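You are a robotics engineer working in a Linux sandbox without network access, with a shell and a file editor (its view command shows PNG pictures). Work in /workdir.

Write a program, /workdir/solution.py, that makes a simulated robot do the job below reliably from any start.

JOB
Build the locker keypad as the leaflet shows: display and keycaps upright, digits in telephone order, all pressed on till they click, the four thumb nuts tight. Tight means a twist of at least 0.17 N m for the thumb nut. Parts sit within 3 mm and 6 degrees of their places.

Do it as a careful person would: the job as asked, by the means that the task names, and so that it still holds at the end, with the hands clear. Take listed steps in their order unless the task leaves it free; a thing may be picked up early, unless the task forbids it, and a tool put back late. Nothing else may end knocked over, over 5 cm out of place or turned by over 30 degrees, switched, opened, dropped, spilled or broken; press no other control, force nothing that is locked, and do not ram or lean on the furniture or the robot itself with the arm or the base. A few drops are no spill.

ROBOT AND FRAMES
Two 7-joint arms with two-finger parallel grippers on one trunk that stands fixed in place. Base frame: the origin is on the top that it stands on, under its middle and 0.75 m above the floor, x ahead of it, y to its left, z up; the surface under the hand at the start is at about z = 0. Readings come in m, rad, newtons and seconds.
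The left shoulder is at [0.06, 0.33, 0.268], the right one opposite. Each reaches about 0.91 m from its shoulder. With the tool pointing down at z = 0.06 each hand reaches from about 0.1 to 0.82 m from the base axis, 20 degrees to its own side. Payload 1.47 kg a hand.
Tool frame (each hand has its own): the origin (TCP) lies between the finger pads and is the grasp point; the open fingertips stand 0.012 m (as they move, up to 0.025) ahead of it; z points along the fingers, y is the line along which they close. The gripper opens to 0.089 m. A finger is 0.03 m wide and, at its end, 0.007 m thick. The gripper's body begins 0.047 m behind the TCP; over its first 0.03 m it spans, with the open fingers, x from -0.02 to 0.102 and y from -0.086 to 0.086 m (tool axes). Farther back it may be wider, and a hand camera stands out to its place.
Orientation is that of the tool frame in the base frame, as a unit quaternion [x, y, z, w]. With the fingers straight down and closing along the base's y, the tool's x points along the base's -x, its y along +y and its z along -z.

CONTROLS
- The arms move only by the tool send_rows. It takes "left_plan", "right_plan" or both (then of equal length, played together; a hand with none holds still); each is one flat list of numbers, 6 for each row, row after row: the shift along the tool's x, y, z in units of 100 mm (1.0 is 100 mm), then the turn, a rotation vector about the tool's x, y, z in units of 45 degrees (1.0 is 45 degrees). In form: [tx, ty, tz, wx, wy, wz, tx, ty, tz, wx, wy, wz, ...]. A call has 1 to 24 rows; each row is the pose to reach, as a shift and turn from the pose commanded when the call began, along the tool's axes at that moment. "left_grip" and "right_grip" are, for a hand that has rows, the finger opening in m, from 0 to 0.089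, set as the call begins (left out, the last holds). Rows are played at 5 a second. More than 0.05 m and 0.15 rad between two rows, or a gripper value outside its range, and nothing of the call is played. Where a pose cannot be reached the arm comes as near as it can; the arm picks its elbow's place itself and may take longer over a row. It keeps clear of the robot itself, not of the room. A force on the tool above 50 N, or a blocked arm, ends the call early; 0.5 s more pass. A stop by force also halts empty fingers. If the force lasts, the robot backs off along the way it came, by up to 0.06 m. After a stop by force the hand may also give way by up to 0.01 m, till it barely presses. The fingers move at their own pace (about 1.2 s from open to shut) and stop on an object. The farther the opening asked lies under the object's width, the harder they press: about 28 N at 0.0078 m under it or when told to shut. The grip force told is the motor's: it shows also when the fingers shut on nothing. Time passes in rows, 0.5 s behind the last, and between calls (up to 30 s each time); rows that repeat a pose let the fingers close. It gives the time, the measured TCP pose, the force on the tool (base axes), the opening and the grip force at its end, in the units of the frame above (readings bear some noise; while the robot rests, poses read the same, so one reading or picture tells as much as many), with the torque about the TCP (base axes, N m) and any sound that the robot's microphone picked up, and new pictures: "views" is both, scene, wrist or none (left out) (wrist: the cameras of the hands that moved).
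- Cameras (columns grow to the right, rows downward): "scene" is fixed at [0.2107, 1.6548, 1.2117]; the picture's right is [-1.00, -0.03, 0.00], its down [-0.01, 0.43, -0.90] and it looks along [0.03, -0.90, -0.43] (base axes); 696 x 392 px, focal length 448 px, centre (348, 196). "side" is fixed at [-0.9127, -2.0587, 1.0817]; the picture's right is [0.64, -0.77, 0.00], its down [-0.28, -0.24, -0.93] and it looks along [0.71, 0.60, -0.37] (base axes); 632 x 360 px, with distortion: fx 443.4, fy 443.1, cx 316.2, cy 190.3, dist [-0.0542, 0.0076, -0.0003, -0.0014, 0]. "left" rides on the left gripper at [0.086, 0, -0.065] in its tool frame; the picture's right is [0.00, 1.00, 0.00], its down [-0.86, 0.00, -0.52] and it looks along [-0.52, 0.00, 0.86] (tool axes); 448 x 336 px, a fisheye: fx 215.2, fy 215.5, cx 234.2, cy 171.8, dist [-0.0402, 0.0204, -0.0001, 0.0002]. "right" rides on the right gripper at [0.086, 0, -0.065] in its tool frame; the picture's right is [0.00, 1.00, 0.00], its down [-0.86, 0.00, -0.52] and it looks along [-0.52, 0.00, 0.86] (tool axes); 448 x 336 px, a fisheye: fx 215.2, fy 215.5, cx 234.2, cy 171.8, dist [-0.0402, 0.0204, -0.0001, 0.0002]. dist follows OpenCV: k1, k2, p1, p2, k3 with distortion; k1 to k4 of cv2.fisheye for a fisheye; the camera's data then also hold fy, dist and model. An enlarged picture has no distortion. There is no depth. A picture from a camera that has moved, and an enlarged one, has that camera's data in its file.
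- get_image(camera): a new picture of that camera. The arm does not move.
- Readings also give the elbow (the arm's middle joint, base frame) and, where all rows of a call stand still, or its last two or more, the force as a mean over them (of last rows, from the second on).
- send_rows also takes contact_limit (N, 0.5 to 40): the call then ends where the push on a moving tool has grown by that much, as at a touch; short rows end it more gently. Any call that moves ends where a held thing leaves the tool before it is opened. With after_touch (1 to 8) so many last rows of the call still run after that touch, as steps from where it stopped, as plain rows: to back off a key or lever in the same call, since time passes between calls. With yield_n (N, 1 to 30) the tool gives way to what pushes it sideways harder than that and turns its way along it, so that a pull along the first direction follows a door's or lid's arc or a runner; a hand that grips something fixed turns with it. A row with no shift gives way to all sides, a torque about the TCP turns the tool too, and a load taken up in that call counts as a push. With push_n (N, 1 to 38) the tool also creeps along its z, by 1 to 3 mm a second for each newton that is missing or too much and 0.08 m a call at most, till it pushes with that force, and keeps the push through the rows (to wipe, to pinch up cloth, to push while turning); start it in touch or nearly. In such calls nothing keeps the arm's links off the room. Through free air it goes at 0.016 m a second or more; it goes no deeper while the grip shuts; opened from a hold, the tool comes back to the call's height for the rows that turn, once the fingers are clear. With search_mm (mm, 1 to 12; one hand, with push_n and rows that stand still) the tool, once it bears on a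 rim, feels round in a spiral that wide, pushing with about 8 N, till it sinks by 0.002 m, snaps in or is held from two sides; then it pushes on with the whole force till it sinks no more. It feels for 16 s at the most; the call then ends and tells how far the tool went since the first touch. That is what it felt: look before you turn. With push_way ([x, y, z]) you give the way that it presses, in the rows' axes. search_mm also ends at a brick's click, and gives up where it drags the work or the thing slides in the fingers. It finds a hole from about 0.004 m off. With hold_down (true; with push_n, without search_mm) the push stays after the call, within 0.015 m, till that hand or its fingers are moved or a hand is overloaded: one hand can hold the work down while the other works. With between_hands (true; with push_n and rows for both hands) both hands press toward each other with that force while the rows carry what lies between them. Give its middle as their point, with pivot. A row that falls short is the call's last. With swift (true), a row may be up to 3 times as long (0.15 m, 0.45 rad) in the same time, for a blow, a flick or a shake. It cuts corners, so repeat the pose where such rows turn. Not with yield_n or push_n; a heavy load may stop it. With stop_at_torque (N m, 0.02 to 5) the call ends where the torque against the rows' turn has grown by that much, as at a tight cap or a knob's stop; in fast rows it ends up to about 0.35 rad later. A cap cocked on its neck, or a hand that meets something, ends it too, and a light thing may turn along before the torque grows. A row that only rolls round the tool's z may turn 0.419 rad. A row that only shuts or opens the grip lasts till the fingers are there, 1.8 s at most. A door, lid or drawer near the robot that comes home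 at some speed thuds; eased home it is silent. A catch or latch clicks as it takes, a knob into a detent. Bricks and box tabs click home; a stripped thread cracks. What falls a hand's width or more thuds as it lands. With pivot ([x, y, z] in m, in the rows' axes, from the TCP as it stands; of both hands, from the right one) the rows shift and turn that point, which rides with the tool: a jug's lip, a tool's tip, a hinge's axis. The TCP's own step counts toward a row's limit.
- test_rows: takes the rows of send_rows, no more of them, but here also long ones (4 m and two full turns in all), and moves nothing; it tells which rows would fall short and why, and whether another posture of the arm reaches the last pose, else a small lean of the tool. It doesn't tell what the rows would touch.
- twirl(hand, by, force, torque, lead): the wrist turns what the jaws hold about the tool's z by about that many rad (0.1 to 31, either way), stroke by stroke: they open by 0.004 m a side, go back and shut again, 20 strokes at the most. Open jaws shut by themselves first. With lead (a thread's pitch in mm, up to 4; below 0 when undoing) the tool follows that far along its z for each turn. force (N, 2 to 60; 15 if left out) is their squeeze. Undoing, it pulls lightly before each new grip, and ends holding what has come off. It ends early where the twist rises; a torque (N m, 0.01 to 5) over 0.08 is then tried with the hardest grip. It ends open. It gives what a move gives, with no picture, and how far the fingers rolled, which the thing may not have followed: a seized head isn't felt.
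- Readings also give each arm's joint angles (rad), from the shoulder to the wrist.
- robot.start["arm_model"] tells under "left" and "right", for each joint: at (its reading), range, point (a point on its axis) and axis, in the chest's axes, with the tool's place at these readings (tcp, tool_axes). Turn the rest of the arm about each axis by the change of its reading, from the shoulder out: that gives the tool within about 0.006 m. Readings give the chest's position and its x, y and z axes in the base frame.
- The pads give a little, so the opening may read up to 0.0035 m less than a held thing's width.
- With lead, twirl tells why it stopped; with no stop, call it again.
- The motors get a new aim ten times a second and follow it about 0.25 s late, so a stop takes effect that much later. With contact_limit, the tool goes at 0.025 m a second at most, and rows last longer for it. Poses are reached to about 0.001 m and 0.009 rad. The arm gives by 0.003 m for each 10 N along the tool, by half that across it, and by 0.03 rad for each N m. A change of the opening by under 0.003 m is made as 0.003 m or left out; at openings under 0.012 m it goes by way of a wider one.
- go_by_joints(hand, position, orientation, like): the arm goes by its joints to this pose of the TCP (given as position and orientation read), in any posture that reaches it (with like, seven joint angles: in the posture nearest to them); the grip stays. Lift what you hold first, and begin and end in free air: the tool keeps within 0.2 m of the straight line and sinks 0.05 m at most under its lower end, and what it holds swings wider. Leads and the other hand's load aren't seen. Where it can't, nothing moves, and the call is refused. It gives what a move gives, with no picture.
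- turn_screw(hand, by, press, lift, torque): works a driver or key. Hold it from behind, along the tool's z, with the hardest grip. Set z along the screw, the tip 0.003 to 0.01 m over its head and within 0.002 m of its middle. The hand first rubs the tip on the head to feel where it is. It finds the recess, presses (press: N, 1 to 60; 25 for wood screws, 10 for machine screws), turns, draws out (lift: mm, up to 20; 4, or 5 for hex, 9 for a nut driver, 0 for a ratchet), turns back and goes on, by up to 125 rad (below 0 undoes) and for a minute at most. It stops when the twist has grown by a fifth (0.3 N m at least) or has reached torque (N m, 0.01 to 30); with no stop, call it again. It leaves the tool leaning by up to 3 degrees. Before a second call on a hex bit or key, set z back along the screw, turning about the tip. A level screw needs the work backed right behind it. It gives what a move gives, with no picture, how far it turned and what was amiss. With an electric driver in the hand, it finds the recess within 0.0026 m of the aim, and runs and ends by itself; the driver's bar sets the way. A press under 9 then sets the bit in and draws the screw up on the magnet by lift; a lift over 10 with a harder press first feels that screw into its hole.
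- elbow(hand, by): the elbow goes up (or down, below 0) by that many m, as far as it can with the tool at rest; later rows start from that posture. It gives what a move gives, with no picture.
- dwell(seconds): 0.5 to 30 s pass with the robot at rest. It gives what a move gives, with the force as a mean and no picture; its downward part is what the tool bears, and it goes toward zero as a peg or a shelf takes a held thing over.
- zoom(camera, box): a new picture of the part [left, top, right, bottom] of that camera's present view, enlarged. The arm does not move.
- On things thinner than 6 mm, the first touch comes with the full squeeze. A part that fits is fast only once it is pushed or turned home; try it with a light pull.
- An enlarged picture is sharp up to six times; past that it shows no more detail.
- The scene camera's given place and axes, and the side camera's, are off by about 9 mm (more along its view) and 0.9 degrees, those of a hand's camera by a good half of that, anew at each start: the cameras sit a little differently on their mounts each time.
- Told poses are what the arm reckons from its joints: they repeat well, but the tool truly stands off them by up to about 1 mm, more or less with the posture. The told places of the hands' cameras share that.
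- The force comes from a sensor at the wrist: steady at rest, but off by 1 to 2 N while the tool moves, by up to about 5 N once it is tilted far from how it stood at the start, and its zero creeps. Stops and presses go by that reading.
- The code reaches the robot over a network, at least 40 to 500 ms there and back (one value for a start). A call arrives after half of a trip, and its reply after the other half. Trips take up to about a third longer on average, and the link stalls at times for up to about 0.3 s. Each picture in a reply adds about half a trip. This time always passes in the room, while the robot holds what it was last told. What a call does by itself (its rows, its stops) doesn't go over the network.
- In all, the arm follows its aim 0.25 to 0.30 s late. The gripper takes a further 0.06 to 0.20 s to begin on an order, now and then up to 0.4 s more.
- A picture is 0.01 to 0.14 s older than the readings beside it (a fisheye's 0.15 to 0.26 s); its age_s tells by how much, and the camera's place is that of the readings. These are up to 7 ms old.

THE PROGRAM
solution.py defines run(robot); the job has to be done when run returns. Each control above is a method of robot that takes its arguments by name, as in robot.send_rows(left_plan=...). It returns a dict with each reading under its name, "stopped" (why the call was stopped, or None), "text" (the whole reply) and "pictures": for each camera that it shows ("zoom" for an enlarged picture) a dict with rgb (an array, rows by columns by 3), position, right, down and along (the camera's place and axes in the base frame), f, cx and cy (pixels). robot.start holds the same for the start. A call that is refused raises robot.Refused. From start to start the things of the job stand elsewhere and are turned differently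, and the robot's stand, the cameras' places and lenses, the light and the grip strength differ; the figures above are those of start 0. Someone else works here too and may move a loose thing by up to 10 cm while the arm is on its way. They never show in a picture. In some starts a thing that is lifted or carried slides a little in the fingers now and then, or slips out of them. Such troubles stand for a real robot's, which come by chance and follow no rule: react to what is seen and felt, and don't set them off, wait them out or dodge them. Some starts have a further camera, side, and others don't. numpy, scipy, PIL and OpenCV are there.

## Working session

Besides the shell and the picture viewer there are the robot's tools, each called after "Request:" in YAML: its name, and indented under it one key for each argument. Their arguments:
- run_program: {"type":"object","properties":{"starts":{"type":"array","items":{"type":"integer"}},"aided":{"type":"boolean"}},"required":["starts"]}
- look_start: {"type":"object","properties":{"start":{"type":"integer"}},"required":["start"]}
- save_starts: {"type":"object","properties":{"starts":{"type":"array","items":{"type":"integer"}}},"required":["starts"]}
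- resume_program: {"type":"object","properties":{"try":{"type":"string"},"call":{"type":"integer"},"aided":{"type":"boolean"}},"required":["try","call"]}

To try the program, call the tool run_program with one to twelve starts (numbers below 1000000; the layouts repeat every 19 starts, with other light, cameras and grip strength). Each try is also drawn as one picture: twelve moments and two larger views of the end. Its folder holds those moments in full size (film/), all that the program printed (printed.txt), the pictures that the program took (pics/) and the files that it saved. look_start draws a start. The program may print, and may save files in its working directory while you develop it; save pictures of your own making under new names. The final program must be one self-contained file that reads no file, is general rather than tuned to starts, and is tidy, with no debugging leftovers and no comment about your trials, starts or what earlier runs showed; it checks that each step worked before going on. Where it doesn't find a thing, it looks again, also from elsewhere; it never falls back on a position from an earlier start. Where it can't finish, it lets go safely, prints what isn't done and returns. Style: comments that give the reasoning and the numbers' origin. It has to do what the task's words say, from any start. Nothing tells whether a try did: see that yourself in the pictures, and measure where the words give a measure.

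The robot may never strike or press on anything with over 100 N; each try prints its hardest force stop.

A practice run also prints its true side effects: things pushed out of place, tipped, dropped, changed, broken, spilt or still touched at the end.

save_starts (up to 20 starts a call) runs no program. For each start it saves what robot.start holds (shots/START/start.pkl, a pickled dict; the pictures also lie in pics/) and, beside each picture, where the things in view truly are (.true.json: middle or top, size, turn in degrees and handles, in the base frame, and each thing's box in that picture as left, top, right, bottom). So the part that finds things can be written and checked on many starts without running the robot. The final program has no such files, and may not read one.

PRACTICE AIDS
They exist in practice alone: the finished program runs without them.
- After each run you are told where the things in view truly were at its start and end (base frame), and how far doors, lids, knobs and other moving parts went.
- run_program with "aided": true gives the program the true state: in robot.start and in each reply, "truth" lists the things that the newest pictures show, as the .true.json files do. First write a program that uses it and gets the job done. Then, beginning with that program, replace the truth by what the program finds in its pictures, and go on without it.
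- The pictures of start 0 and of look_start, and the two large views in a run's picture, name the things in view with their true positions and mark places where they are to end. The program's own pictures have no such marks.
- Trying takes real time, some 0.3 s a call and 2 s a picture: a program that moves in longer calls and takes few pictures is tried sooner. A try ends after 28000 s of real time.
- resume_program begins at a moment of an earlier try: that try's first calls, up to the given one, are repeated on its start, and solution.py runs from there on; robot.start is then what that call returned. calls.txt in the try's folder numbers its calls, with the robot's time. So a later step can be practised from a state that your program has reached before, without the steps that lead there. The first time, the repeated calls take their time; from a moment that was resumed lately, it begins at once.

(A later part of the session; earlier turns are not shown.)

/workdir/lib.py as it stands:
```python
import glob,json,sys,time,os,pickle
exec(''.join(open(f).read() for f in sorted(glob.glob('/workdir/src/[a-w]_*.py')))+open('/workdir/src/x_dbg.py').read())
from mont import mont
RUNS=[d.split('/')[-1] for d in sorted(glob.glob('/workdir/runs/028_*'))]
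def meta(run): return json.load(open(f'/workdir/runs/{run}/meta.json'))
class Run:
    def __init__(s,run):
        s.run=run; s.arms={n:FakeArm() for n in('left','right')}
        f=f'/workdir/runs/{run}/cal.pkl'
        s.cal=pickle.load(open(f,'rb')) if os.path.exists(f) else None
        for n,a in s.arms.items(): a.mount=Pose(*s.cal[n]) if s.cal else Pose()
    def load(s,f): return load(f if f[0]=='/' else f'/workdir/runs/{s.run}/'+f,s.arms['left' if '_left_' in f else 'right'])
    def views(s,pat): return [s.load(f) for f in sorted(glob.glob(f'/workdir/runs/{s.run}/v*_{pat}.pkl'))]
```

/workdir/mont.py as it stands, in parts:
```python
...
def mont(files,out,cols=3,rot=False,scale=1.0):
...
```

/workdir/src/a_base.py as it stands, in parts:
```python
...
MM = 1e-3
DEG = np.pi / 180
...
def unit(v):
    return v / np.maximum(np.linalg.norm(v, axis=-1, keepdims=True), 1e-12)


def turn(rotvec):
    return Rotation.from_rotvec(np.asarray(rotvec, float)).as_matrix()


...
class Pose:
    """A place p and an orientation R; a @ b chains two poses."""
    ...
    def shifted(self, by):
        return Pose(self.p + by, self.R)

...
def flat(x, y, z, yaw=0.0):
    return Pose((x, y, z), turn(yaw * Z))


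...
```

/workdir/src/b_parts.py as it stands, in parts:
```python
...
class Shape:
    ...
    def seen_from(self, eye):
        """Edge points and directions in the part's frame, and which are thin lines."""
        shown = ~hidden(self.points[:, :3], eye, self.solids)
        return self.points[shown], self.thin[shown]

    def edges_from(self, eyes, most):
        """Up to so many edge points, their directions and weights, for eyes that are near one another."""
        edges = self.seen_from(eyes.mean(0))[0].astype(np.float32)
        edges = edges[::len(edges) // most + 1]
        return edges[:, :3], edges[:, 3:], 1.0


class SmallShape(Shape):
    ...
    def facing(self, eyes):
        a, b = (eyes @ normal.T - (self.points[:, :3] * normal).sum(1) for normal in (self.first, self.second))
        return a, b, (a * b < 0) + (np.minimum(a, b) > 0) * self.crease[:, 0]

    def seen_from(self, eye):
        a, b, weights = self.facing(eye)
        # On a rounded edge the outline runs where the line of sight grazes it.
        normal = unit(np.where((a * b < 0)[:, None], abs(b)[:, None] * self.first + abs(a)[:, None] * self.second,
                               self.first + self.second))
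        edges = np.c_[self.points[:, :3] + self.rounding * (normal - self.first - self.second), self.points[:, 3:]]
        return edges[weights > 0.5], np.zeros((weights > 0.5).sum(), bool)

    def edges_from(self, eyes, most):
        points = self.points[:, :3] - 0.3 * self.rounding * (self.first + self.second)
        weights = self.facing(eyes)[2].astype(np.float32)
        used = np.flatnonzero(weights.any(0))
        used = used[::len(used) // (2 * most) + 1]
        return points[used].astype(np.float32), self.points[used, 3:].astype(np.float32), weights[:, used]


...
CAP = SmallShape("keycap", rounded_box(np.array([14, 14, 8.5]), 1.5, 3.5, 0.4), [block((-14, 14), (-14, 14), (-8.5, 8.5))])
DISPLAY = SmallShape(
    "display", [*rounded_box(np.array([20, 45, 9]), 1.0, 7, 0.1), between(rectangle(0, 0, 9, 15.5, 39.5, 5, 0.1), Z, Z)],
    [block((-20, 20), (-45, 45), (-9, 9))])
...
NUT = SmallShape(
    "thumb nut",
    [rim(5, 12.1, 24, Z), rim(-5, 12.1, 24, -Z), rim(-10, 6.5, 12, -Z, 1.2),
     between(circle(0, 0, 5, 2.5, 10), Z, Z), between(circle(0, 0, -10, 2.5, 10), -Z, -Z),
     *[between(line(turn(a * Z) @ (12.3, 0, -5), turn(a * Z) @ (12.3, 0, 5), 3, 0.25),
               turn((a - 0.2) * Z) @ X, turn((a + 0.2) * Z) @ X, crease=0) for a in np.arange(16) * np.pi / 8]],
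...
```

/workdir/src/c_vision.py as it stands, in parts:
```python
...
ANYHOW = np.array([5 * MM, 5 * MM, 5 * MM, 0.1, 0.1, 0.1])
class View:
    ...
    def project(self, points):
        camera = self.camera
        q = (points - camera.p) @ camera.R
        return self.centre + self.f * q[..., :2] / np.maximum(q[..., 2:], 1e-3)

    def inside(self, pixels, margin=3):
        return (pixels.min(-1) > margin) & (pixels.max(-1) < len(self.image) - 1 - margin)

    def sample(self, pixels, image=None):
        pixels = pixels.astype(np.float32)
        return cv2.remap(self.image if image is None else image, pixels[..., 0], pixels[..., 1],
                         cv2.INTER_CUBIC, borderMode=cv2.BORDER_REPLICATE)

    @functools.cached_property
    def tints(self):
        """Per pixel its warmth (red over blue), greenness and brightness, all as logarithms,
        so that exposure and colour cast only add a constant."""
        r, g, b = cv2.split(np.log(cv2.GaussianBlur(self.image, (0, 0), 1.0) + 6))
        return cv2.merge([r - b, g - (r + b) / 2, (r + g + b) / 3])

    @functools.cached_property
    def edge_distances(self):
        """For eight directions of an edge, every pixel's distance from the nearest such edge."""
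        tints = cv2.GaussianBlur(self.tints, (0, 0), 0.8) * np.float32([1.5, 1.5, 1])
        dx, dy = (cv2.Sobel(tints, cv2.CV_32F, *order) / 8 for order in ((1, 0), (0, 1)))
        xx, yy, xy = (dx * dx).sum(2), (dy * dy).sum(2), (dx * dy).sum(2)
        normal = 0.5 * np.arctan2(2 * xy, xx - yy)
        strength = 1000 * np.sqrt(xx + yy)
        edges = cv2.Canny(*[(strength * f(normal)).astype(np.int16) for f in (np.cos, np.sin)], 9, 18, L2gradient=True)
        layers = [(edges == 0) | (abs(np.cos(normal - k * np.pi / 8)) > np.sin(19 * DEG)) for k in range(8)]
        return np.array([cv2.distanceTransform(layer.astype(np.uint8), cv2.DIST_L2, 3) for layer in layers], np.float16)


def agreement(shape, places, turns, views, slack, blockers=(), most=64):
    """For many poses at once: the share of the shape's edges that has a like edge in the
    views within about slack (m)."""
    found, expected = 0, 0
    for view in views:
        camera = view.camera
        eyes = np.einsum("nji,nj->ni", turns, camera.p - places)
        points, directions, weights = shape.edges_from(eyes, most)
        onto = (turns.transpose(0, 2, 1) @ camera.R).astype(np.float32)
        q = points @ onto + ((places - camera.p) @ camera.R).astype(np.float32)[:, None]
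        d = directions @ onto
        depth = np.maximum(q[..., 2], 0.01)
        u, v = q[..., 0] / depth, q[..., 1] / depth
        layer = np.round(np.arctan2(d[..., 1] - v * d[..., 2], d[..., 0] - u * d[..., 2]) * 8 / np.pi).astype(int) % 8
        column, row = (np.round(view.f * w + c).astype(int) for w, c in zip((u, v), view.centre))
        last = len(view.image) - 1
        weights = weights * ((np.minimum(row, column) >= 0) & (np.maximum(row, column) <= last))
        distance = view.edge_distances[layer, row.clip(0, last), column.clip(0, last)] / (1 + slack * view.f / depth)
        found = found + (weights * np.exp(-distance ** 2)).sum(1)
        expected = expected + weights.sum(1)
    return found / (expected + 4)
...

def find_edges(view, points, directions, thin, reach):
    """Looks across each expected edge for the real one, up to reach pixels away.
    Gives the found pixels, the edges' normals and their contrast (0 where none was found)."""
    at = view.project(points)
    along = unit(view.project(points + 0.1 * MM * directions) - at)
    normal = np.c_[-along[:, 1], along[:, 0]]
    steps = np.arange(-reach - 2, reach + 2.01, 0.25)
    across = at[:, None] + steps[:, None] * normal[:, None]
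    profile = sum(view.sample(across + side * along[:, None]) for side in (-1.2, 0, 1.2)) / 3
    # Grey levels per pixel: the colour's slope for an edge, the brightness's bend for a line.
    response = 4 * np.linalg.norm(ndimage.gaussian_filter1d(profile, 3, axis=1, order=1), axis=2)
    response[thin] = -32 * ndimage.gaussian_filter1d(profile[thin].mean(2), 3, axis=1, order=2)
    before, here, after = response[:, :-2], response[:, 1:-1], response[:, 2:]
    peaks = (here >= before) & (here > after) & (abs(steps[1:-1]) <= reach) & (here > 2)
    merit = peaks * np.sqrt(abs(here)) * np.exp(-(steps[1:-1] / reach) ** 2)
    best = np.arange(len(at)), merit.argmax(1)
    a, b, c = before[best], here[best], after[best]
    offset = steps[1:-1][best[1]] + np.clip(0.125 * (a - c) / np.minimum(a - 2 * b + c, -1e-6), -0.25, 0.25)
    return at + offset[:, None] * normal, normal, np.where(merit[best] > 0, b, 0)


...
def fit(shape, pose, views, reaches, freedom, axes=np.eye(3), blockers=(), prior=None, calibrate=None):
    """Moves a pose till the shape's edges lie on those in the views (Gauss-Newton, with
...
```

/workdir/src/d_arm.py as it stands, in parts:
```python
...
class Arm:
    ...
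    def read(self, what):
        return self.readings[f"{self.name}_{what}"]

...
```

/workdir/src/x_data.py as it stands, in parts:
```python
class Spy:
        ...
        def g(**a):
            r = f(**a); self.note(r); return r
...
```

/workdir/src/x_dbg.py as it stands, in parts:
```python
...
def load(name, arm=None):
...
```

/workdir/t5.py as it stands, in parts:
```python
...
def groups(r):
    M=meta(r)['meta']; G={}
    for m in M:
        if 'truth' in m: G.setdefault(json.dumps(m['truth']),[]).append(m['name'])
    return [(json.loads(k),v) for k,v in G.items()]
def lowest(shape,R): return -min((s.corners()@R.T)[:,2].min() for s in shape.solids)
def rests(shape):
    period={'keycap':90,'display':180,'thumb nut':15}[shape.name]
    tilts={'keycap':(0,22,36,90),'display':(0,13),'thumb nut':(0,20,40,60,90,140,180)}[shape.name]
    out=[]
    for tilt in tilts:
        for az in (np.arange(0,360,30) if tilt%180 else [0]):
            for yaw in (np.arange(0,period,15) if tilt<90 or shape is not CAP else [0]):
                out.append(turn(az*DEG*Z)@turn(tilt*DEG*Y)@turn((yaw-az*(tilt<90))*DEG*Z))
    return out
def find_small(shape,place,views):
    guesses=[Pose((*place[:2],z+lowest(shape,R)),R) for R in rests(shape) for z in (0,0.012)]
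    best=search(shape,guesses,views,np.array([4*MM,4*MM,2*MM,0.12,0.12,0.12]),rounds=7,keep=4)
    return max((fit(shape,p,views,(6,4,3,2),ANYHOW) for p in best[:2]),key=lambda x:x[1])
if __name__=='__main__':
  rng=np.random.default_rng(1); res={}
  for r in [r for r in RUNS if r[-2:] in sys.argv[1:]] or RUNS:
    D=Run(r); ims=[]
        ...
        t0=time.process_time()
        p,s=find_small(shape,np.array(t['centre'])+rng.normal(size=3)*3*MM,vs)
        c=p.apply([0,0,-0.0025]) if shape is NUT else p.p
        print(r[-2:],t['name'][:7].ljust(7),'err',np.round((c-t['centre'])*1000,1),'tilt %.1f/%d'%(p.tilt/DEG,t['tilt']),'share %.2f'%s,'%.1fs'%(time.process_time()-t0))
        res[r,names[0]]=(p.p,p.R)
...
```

View /workdir/v/m.png

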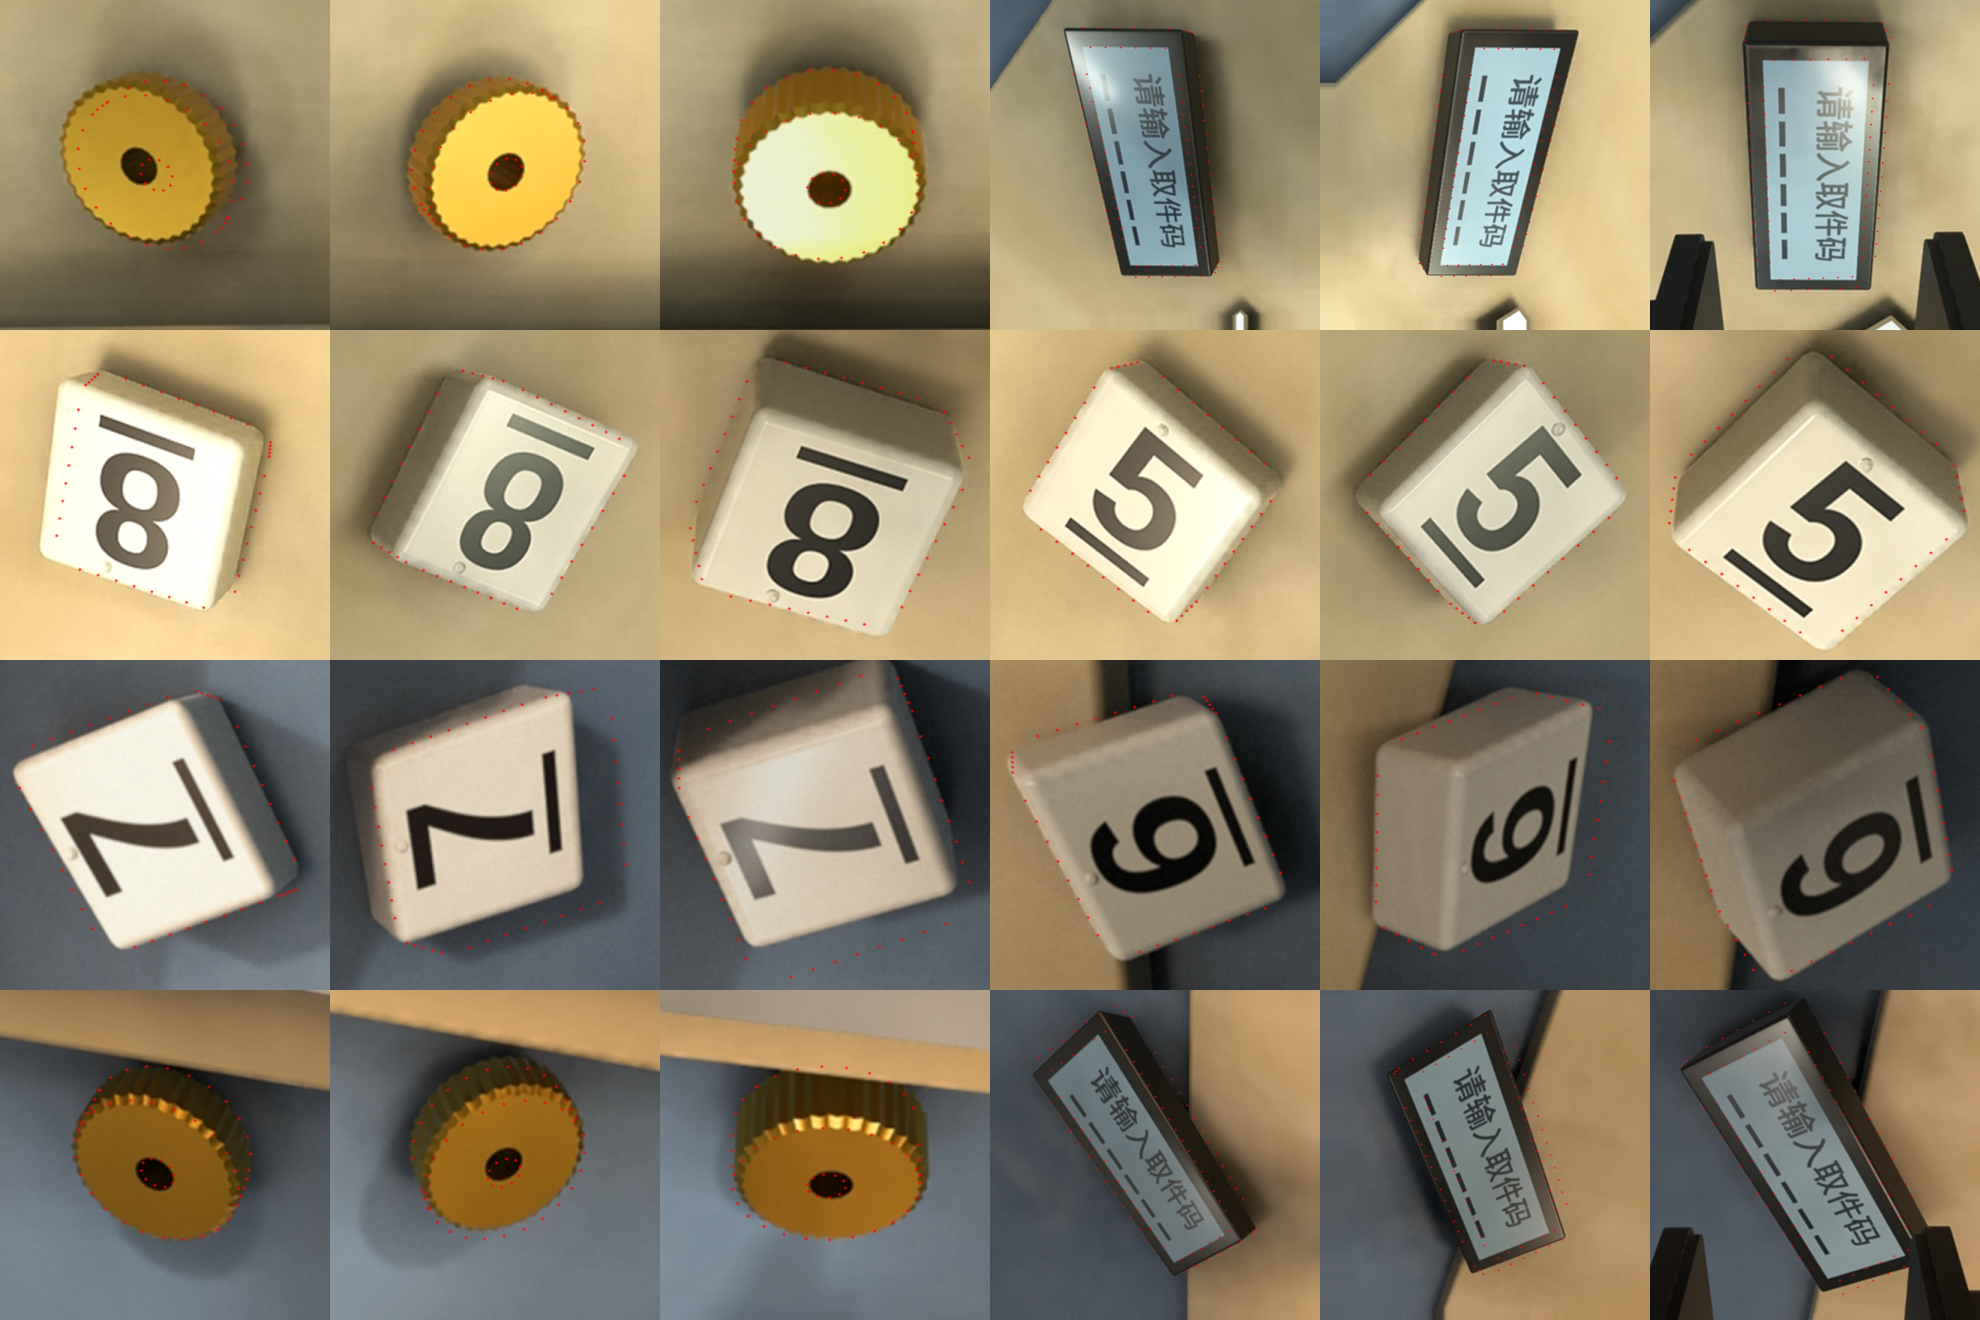

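```bash
cd /workdir && cat > t7.py <<'E'
from t5 import *
ims=[]
for a in sys.argv[1:]:
    n,k=a.split(':'); r='028_start'+n; D=Run(r)
    t,names=groups(r)[int(k)]; vs=[D.load(n) for n in names]
    for v in vs:
        tints = cv2.GaussianBlur(v.tints, (0, 0), 0.8) * np.float32([1.5, 1.5, 1])
        dx, dy = (cv2.Sobel(tints, cv2.CV_32F, *order) / 8 for order in ((1, 0), (0, 1)))
        st_=1000*np.sqrt((dx*dx+dy*dy).sum(2))
        e=(v.edge_distances.min(0)==0)
        im=(v.rgb[:,:,::-1]*0.3).astype(np.uint8); col=cv2.applyColorMap(np.clip(st_*3,0,255).astype(np.uint8),cv2.COLORMAP_JET); im[e]=col[e]
        c=v.project(np.array(t['centre']))
        ims.append(cv2.getRectSubPix(im,(300,300),tuple(map(float,c))))
mont(ims,'v/m.png',6)
E
python3 t7.py 19:0 19:1 19:6 19:7 21:5 21:11 21:2 21:3 33:10 33:9
```

```text
(no output)
```

View /workdir/v/m.png

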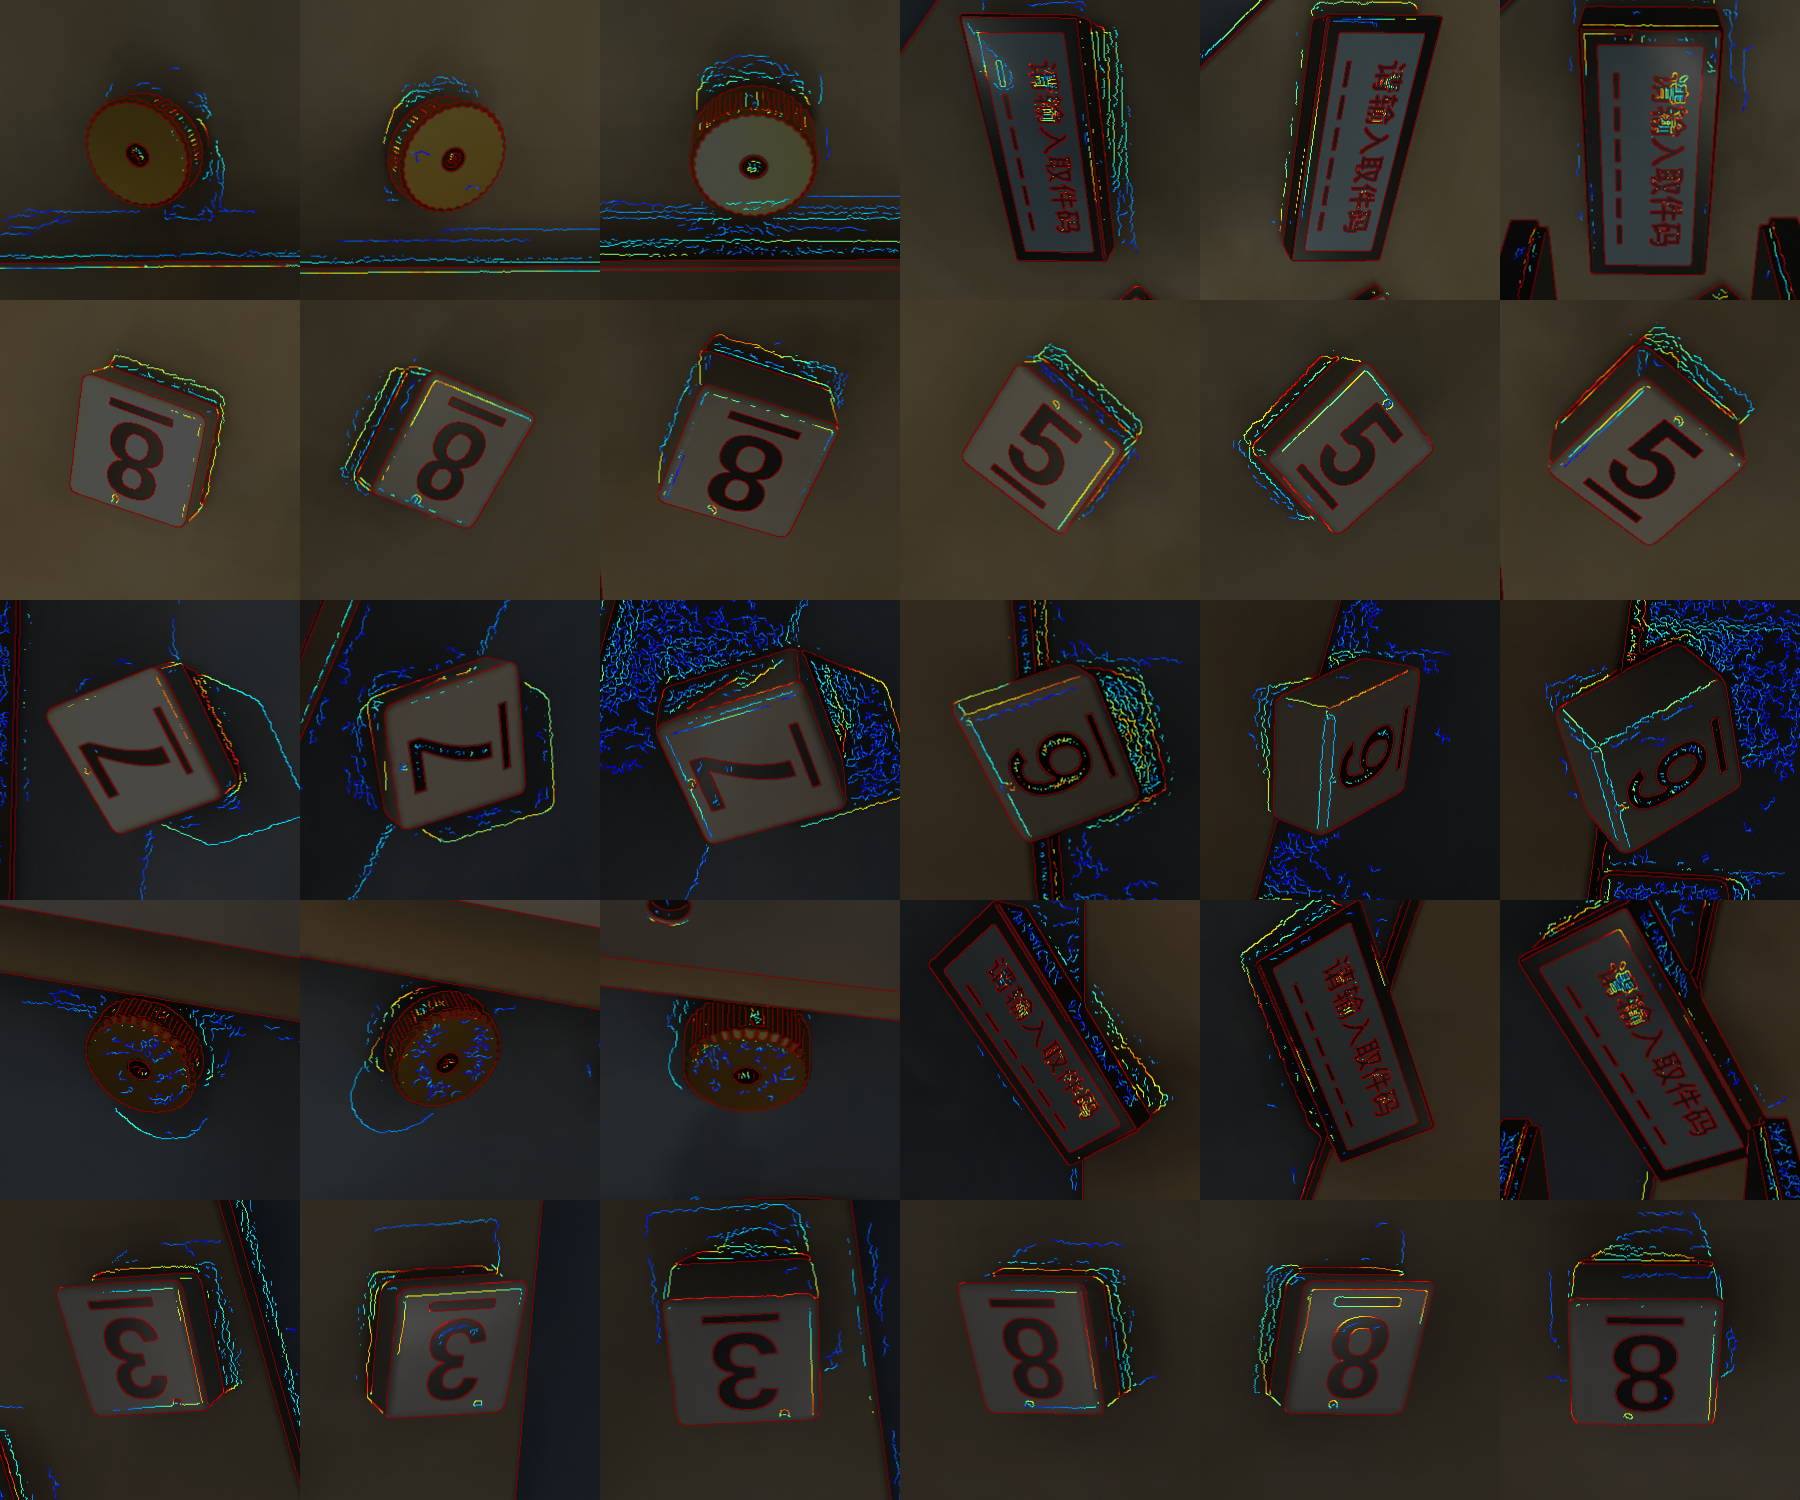

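```bash
cd /workdir && cp -r src old/src_0815 && python3 - <<'E'
s=open('src/c_vision.py').read()
a=s.index('    @functools.cached_property\n    def edge_distances'); b=s.index('def find_edges')
new='''    @functools.cached_property
    def nearest_edges(self):
        """For eight directions of an edge, every pixel's way (columns, rows) to the nearest such edge.
        The brightness has to change by some 5 % a pixel; shadows and grain stay below that."""
        tints = cv2.GaussianBlur(self.tints, (0, 0), 0.8) * np.float32([1.5, 1.5, 1])
        dx, dy = (cv2.Sobel(tints, cv2.CV_32F, *order) / 8 for order in ((1, 0), (0, 1)))
        xx, yy, xy = (dx * dx).sum(2), (dy * dy).sum(2), (dx * dy).sum(2)
        normal = 0.5 * np.arctan2(2 * xy, xx - yy)
        strength = 1000 * np.sqrt(xx + yy)
        edges = cv2.Canny(*[(strength * f(normal)).astype(np.int16) for f in (np.cos, np.sin)], 30, 55, L2gradient=True)
        pixels, ways = np.indices(edges.shape, np.int16)[::-1].transpose(1, 2, 0), []
        for k in range(8):
            layer = (edges > 0) & (abs(np.cos(normal - k * np.pi / 8)) < np.sin(19 * DEG))
            layer[0, 0] = True
            labels = cv2.distanceTransformWithLabels(np.uint8(~layer), cv2.DIST_L2, 5, labelType=cv2.DIST_LABEL_PIXEL)[1]
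            ways.append((pixels[layer][labels - 1] - pixels).clip(-127, 127).astype(np.int8))
        return np.array(ways)


def search(shape, guesses, views, slacks, freedom, axes=np.eye(3)):
    """Draws many guesses at once onto the nearest like edges in the views, within each of the
    shrinking slacks (m) in turn, and drops the worst on the way. freedom (m, rad, along and about
    the axes) limits the steps. Gives the best pose and the share of its edges that were met."""
    places, turns = np.array([g.p for g in guesses]), np.array([g.R for g in guesses])
    stiffness = np.kron(np.eye(2), axes.T) / np.array(freedom)[:, None]
    for slack in np.repeat(slacks, 2):
        matrix, pull, met, expected = stiffness.T @ stiffness, 0, 0, 4
        for view in views:
            camera = view.camera
            points, directions, weights = shape.edges_from(np.einsum("nji,nj->ni", turns, camera.p - places))
            onto = np.float32(turns.transpose(0, 2, 1) @ camera.R)
            arms, d = points @ onto, directions @ onto
            q = arms + np.float32((places - camera.p) @ camera.R)[:, None]
            depth = np.maximum(q[..., 2:], 0.01)
            at = q[..., :2] / depth
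            along = unit(d[..., :2] - at * d[..., 2:])
            layer = np.round(np.arctan2(along[..., 1], along[..., 0]) * 8 / np.pi).astype(int) % 8
            pixels = np.round(view.f * at + view.centre).astype(int)
            weights = weights * view.inside(pixels)
            pixels = pixels.clip(0, len(view.image) - 1)
            way = view.nearest_edges[layer, pixels[..., 1], pixels[..., 0]] * depth / view.f
            normal = along[..., ::-1] * np.float32([-1, 1])
            slope = np.dstack([normal, -(normal * at).sum(2)])
            rows = np.dstack([slope, np.cross(arms, slope)]) @ np.float32(np.kron(np.eye(2), camera.R.T))
            hit = weights / (1 + (way ** 2).sum(2) / (slack + depth[..., 0] / view.f) ** 2) ** 2
            weighted = (rows * hit[..., None]).transpose(0, 2, 1) / slack ** 2
            matrix, pull = matrix + weighted @ rows, pull + weighted @ (way * normal).sum(2, keepdims=True)
            met, expected = met + hit.sum(1), expected + weights.sum(1)
        step = np.linalg.solve(matrix, pull)[..., 0]
        best = np.argsort(-met / expected)[:max(8, int(0.6 * len(places)))]
        places, turns = (places + step[:, :3])[best], (turn(step[:, 3:]) @ turns)[best]
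    return Pose(places[0], turns[0]), (met / expected).max()


'''
s=s[:a]+new+s[b:]
s=s.replace('(0, 0), 1.0) + 6))','(0, 0), 1.0) + 8))') if False else s
open('src/c_vision.py','w').write(s)
s=open('src/b_parts.py').read()
s=s.replace('''    def edges_from(self, eyes, most):
        """Up to so many edge points, their directions and weights, for eyes that are near one another."""
        edges = self.seen_from(eyes.mean(0))[0].astype(np.float32)
        edges = edges[::len(edges) // most + 1]
''','''    def edges_from(self, eyes):
        """Edge points, their directions and their weights for each of many eyes."""
        edges = self.seen_from(eyes[0])[0].astype(np.float32)
''')
s=s.replace('''    def edges_from(self, eyes, most):
        points = self.points[:, :3] - 0.3 * self.rounding * (self.first + self.second)
        weights = self.facing(eyes)[2].astype(np.float32)
        used = np.flatnonzero(weights.any(0))
        used = used[::len(used) // (2 * most) + 1]
        return points[used].astype(np.float32), self.points[used, 3:].astype(np.float32), weights[:, used]
''','''    def edges_from(self, eyes):
        points = self.points[:, :3] - 0.35 * self.rounding * (self.first + self.second)
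        weights = self.facing(eyes)[2]
        used = np.argsort(-weights)[:, :(weights > 0).sum(1).max()]
        return np.float32(points)[used], np.float32(self.points)[used, 3:], np.float32(np.take_along_axis(weights, used, 1))
''')
open('src/b_parts.py','w').write(s)
s=open('t5.py').read()
a=s.index('def rests'); b=s.index('if __name__')
s=s[:a]+'''def rests(shape):
    period={'keycap':90,'display':180,'thumb nut':30}[shape.name]
    tilts={'keycap':(0,32,90),'display':(0,),'thumb nut':(0,40,90,140,180)}[shape.name]
    out=[]
    for tilt in tilts:
        for az in (np.arange(0,360,45 if tilt!=90 else 30) if tilt%180 else [0]):
            for yaw in (np.arange(0,period,30 if tilt else 15) if tilt<90 or shape is not CAP else [0]):
                out.append(turn(az*DEG*Z)@turn(tilt*DEG*Y)@turn((yaw-az*(tilt<90))*DEG*Z))
    return out
def find_small(shape,place,views):
    rng=np.random.default_rng(0)
    guesses=[Pose((*place[:2],z+lowest(shape,R)),R) for R in rests(shape) for z in (0,0.012)]
    guesses=[g.shifted(rng.normal(size=3)*[4*MM,4*MM,MM]) for g in guesses*(1+200//len(guesses))]
    best,m=search(shape,guesses,views,np.array([5,3,2,1,0.5])*MM,ANYHOW*3)
    return *fit(shape,best,views,(4,3,2),ANYHOW),m
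'''+s[b:]
s=s.replace('p,s=find_small','p,s,m=find_small').replace("'share %.2f'%s","'share %.2f %.2f'%(s,m)")
open('t5.py','w').write(s)
E
python3 t5.py 33 19 21
```

```text
19 thumb n err [-0.9 -0.7 -2.6] tilt 1.9/0 share 0.68 0.56 0.4s
19 display err [-0.6 -0.2 -0.6] tilt 4.2/0 share 0.76 0.65 0.5s
19 thumb n err [-0.3  0.  -1.5] tilt 4.5/0 share 0.83 0.78 0.5s
19 thumb n err [-0.6 -0.  -1.9] tilt 2.2/0 share 0.82 0.78 0.4s
19 thumb n err [-0.2  0.1 -1.1] tilt 178.8/180 share 0.76 0.68 0.4s
19 four ke err [-0.2  1.2 -3.1] tilt 37.7/33 share 0.92 0.73 0.6s
19 eight k err [ 0.6  1.2 -1.4] tilt 1.1/0 share 0.90 0.69 0.5s
19 five ke err [ 0.2  1.1 -4. ] tilt 1.4/0 share 0.90 0.69 0.5s
19 one key err [ 0.7  0.9 -1.6] tilt 1.6/0 share 0.83 0.81 0.4s
19 three k err [ 0.8  0.8 -0.7] tilt 1.0/0 share 0.87 0.71 0.5s
19 six key err [ 0.6  0.8 -2.1] tilt 5.7/0 share 0.90 0.69 0.5s
19 seven k err [ 0.4  0.7 -1.8] tilt 2.8/0 share 0.89 0.65 0.5s
19 two key err [-0.1  0.7 -2.7] tilt 26.0/27 share 0.98 0.66 0.5s
21 thumb n err [ 1.5  0.1 -3.3] tilt 6.7/0 share 0.73 0.62 0.5s
21 thumb n err [-0.1 -0.5 -0.8] tilt 35.0/35 share 0.68 0.51 0.5s
21 thumb n err [-1.   0.7 -2.3] tilt 2.7/0 share 0.57 0.52 0.4s
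21 display err [ 1.1 -0.  -0.7] tilt 15.1/13 share 0.59 0.61 0.5s
21 thumb n err [-1.8  0.4 -3.1] tilt 3.2/0 share 0.68 0.60 0.4s
21 seven k err [-0.   0.5 -2.1] tilt 13.7/0 share 0.56 0.55 0.4s
21 two key err [-0.4 -0.9 -1.7] tilt 1.0/0 share 0.90 0.71 0.4s
21 three k err [-0.2  0.1 -0.9] tilt 1.8/0 share 0.83 0.69 0.4s
21 one key err [-0.4 -0.2 -1.1] tilt 1.8/0 share 0.80 0.59 0.5s
21 eight k err [ 0.5  0.3 -0. ] tilt 1.5/0 share 0.73 0.70 0.4s
21 five ke err [ 0.2  0.1 -0.5] tilt 1.8/0 share 0.83 0.71 0.5s
21 six key err [-1.   0.5 -2.5] tilt 37.2/33 share 0.62 0.42 0.5s
21 four ke err [-0.2 -0.4 -1.1] tilt 3.6/0 share 0.67 0.52 0.4s
33 thumb n err [ 0.2  0.5 -1.2] tilt 5.7/0 share 0.73 0.63 0.4s
33 thumb n err [-0.5 -0.3 -1.2] tilt 1.9/0 share 0.73 0.68 0.6s
33 thumb n err [ 0.  -0.5 -0.8] tilt 5.0/0 share 0.89 0.76 0.6s
33 thumb n err [-0.5 -0.5 -1.5] tilt 3.6/0 share 0.69 0.69 0.6s
33 display err [-0.8 -0.2 -1.2] tilt 15.3/15 share 0.68 0.69 0.5s
33 six key err [ 0.8  0.6 -1.3] tilt 0.6/0 share 0.88 0.71 0.4s
33 five ke err [ 0.8  0.6 -1.3] tilt 1.2/0 share 0.89 0.69 0.5s
33 seven k err [ 0.8  0.8 -1.6] tilt 3.2/0 share 0.87 0.70 0.5s
33 one key err [ 1.1  0.6 -0.5] tilt 2.2/0 share 0.83 0.71 0.5s
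33 eight k err [ 1.1  1.  -1.1] tilt 1.8/0 share 0.83 0.69 0.6s
33 three k err [ 0.8  1.2 -2.1] tilt 2.1/0 share 0.87 0.69 0.6s
33 two key err [ 0.6  0.5 -1.1] tilt 7.9/0 share 0.75 0.70 0.4s
33 four ke err [ 0.7  1.  -1.1] tilt 86.2/90 share 0.87 0.69 0.4s
```

```bash
cd /workdir && cat > t8.py <<'E'
from t5 import *
res=pickle.load(open('v/small.pkl','rb'))
for n in sys.argv[1:]:
    r='028_start'+n; D=Run(r); prev=None
    for t,names in groups(r):
        vs=[D.load(n) for n in names]; shape=CAP if 'keycap' in t['name'] else NUT if 'nut' in t['name'] else DISPLAY
        if t['tilt']: prev=vs[-1].tool; continue
        p=Pose(*res[r,names[0]]); z=(0.012 if t['centre'][2]>0.015 else 0)+lowest(shape,np.eye(3))
        p=flat(*p.p[:2],z,p.yaw); out=''
        for v in vs:
            q,m=search(shape,[p.shifted(np.random.randn(3)*[2*MM,2*MM,0]) for _ in range(30)],[v],np.array([2,1,0.5])*MM,ON_A_SURFACE*[1,1,.01,.1,.1,1])
            q,s=fit(shape,q,[v],(4,2),ON_A_SURFACE*[1,1,.01,.1,.1,1])
            mv=(v.tool.p-prev.p) if prev else np.zeros(3); prev=v.tool
            out+=' | e %5.1f %5.1f s %.2f mv %4.0f %4.0f %4.0f'%(*((q.p-t['centre'])[:2]*1000),s,*mv*1000)
        print(n,t['name'][:5],out)
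E
python3 t8.py 19 21
```

```text
19 thumb  | e  -0.3   0.3 s 0.94 mv    0    0    0 | e  -1.8  -0.8 s 0.90 mv -134   -0   -0 | e   0.7   1.0 s 0.92 mv   67   69  -13
19 displ  | e  -0.3  -0.2 s 0.67 mv  212  -58   16 | e  -0.4  -0.2 s 0.73 mv -101   86   -2 | e  -0.6  -0.3 s 0.82 mv   96    9  -14
19 thumb  | e   0.3   0.1 s 0.90 mv -254  -67   24 | e  -0.5   0.7 s 0.83 mv -103   85    1 | e   0.6   0.9 s 0.76 mv   92    4  -35
19 thumb  | e   0.3  -0.2 s 0.90 mv   62  -59   24 | e  -0.9   0.9 s 0.92 mv -101   87   -1 | e   0.1   0.3 s 0.88 mv   95   11  -13
19 eight  | e   0.6   0.2 s 0.64 mv  275 -145   21 | e   1.1   1.5 s 0.79 mv   68  116   -1 | e   1.9   0.2 s 0.76 mv   25  -94  -14
19 five   | e   0.1  -0.5 s 0.74 mv -104 -109   14 | e   1.6   2.2 s 0.76 mv   69  117   -1 | e   1.8  -0.1 s 0.88 mv   26  -95  -14
19 one k  | e   0.6   0.5 s 0.79 mv -256  -37   15 | e   1.0   1.1 s 0.74 mv   69  115   -2 | e   1.9   0.4 s 0.67 mv   26  -91  -13
19 three  | e   1.0   0.7 s 0.81 mv   72  -77   13 | e   0.7   1.0 s 0.83 mv   67  116    0 | e   1.4   0.5 s 0.86 mv   27  -91  -13
19 six k  | e   1.1   0.7 s 0.90 mv -322   -3   14 | e   0.8   1.9 s 0.76 mv   66  116   -1 | e   1.9  -0.2 s 0.86 mv   28  -93  -14
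19 seven  | e   0.9  -0.8 s 0.95 mv -165  -32   24 | e   2.5   1.1 s 0.86 mv   69  115    0 | e   2.8   0.4 s 0.81 mv   20  -89  -33
21 thumb  | e   2.2   0.5 s 0.94 mv    0    0    0 | e  -1.8   1.2 s 0.92 mv -135    3   -1 | e   1.6   1.7 s 0.94 mv   68   69  -14
21 thumb  | e  -0.7   0.5 s 0.88 mv  -67   -9   39 | e   0.5   2.9 s 0.86 mv  -28  161    1 | e   1.6   0.8 s 0.67 mv   89  -68  -42
21 thumb  | e  -1.4  -0.2 s 0.84 mv -333 -160   25 | e  -0.7   1.6 s 0.82 mv  -22  132    1 | e   1.6   0.5 s 0.69 mv   72  -56  -36
21 seven  | e   0.6   0.1 s 0.86 mv -170 -397   12 | e   1.4  -0.3 s 0.67 mv  127   46   -1 | e  -0.1  -1.7 s 0.81 mv  -39  -87  -12
21 two k  | e   1.3  -1.5 s 0.60 mv   15 -276   26 | e   0.4   1.3 s 0.88 mv  -66  118   -1 | e   2.0   0.6 s 0.67 mv   87  -29  -35
21 three  | e   0.1  -0.1 s 0.83 mv  319 -157   36 | e  -0.0   1.4 s 0.76 mv  -65  115    0 | e  -0.0   0.1 s 0.64 mv   94  -24  -15
21 one k  | e  -0.3  -0.3 s 0.74 mv -145 -148   15 | e   0.5   1.7 s 0.69 mv  -65  117   -0 | e   0.9   0.5 s 0.79 mv   95  -24  -13
21 eight  | e  -0.2   0.2 s 0.71 mv   33 -101   13 | e   0.6   0.3 s 0.81 mv  -66  116   -1 | e   1.0   0.5 s 0.86 mv   93  -24  -12
21 five   | e  -0.2  -0.1 s 0.69 mv  -80 -150   14 | e   0.3   0.9 s 0.74 mv  -68  117   -1 | e   0.2   0.3 s 0.79 mv   95  -26  -15
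21 four   | e  -0.8  -1.1 s 0.79 mv  -80  -80   17 | e   0.8   1.2 s 0.71 mv  -22  131   -1 | e   1.8  -0.3 s 0.67 mv   73  -56  -34
```

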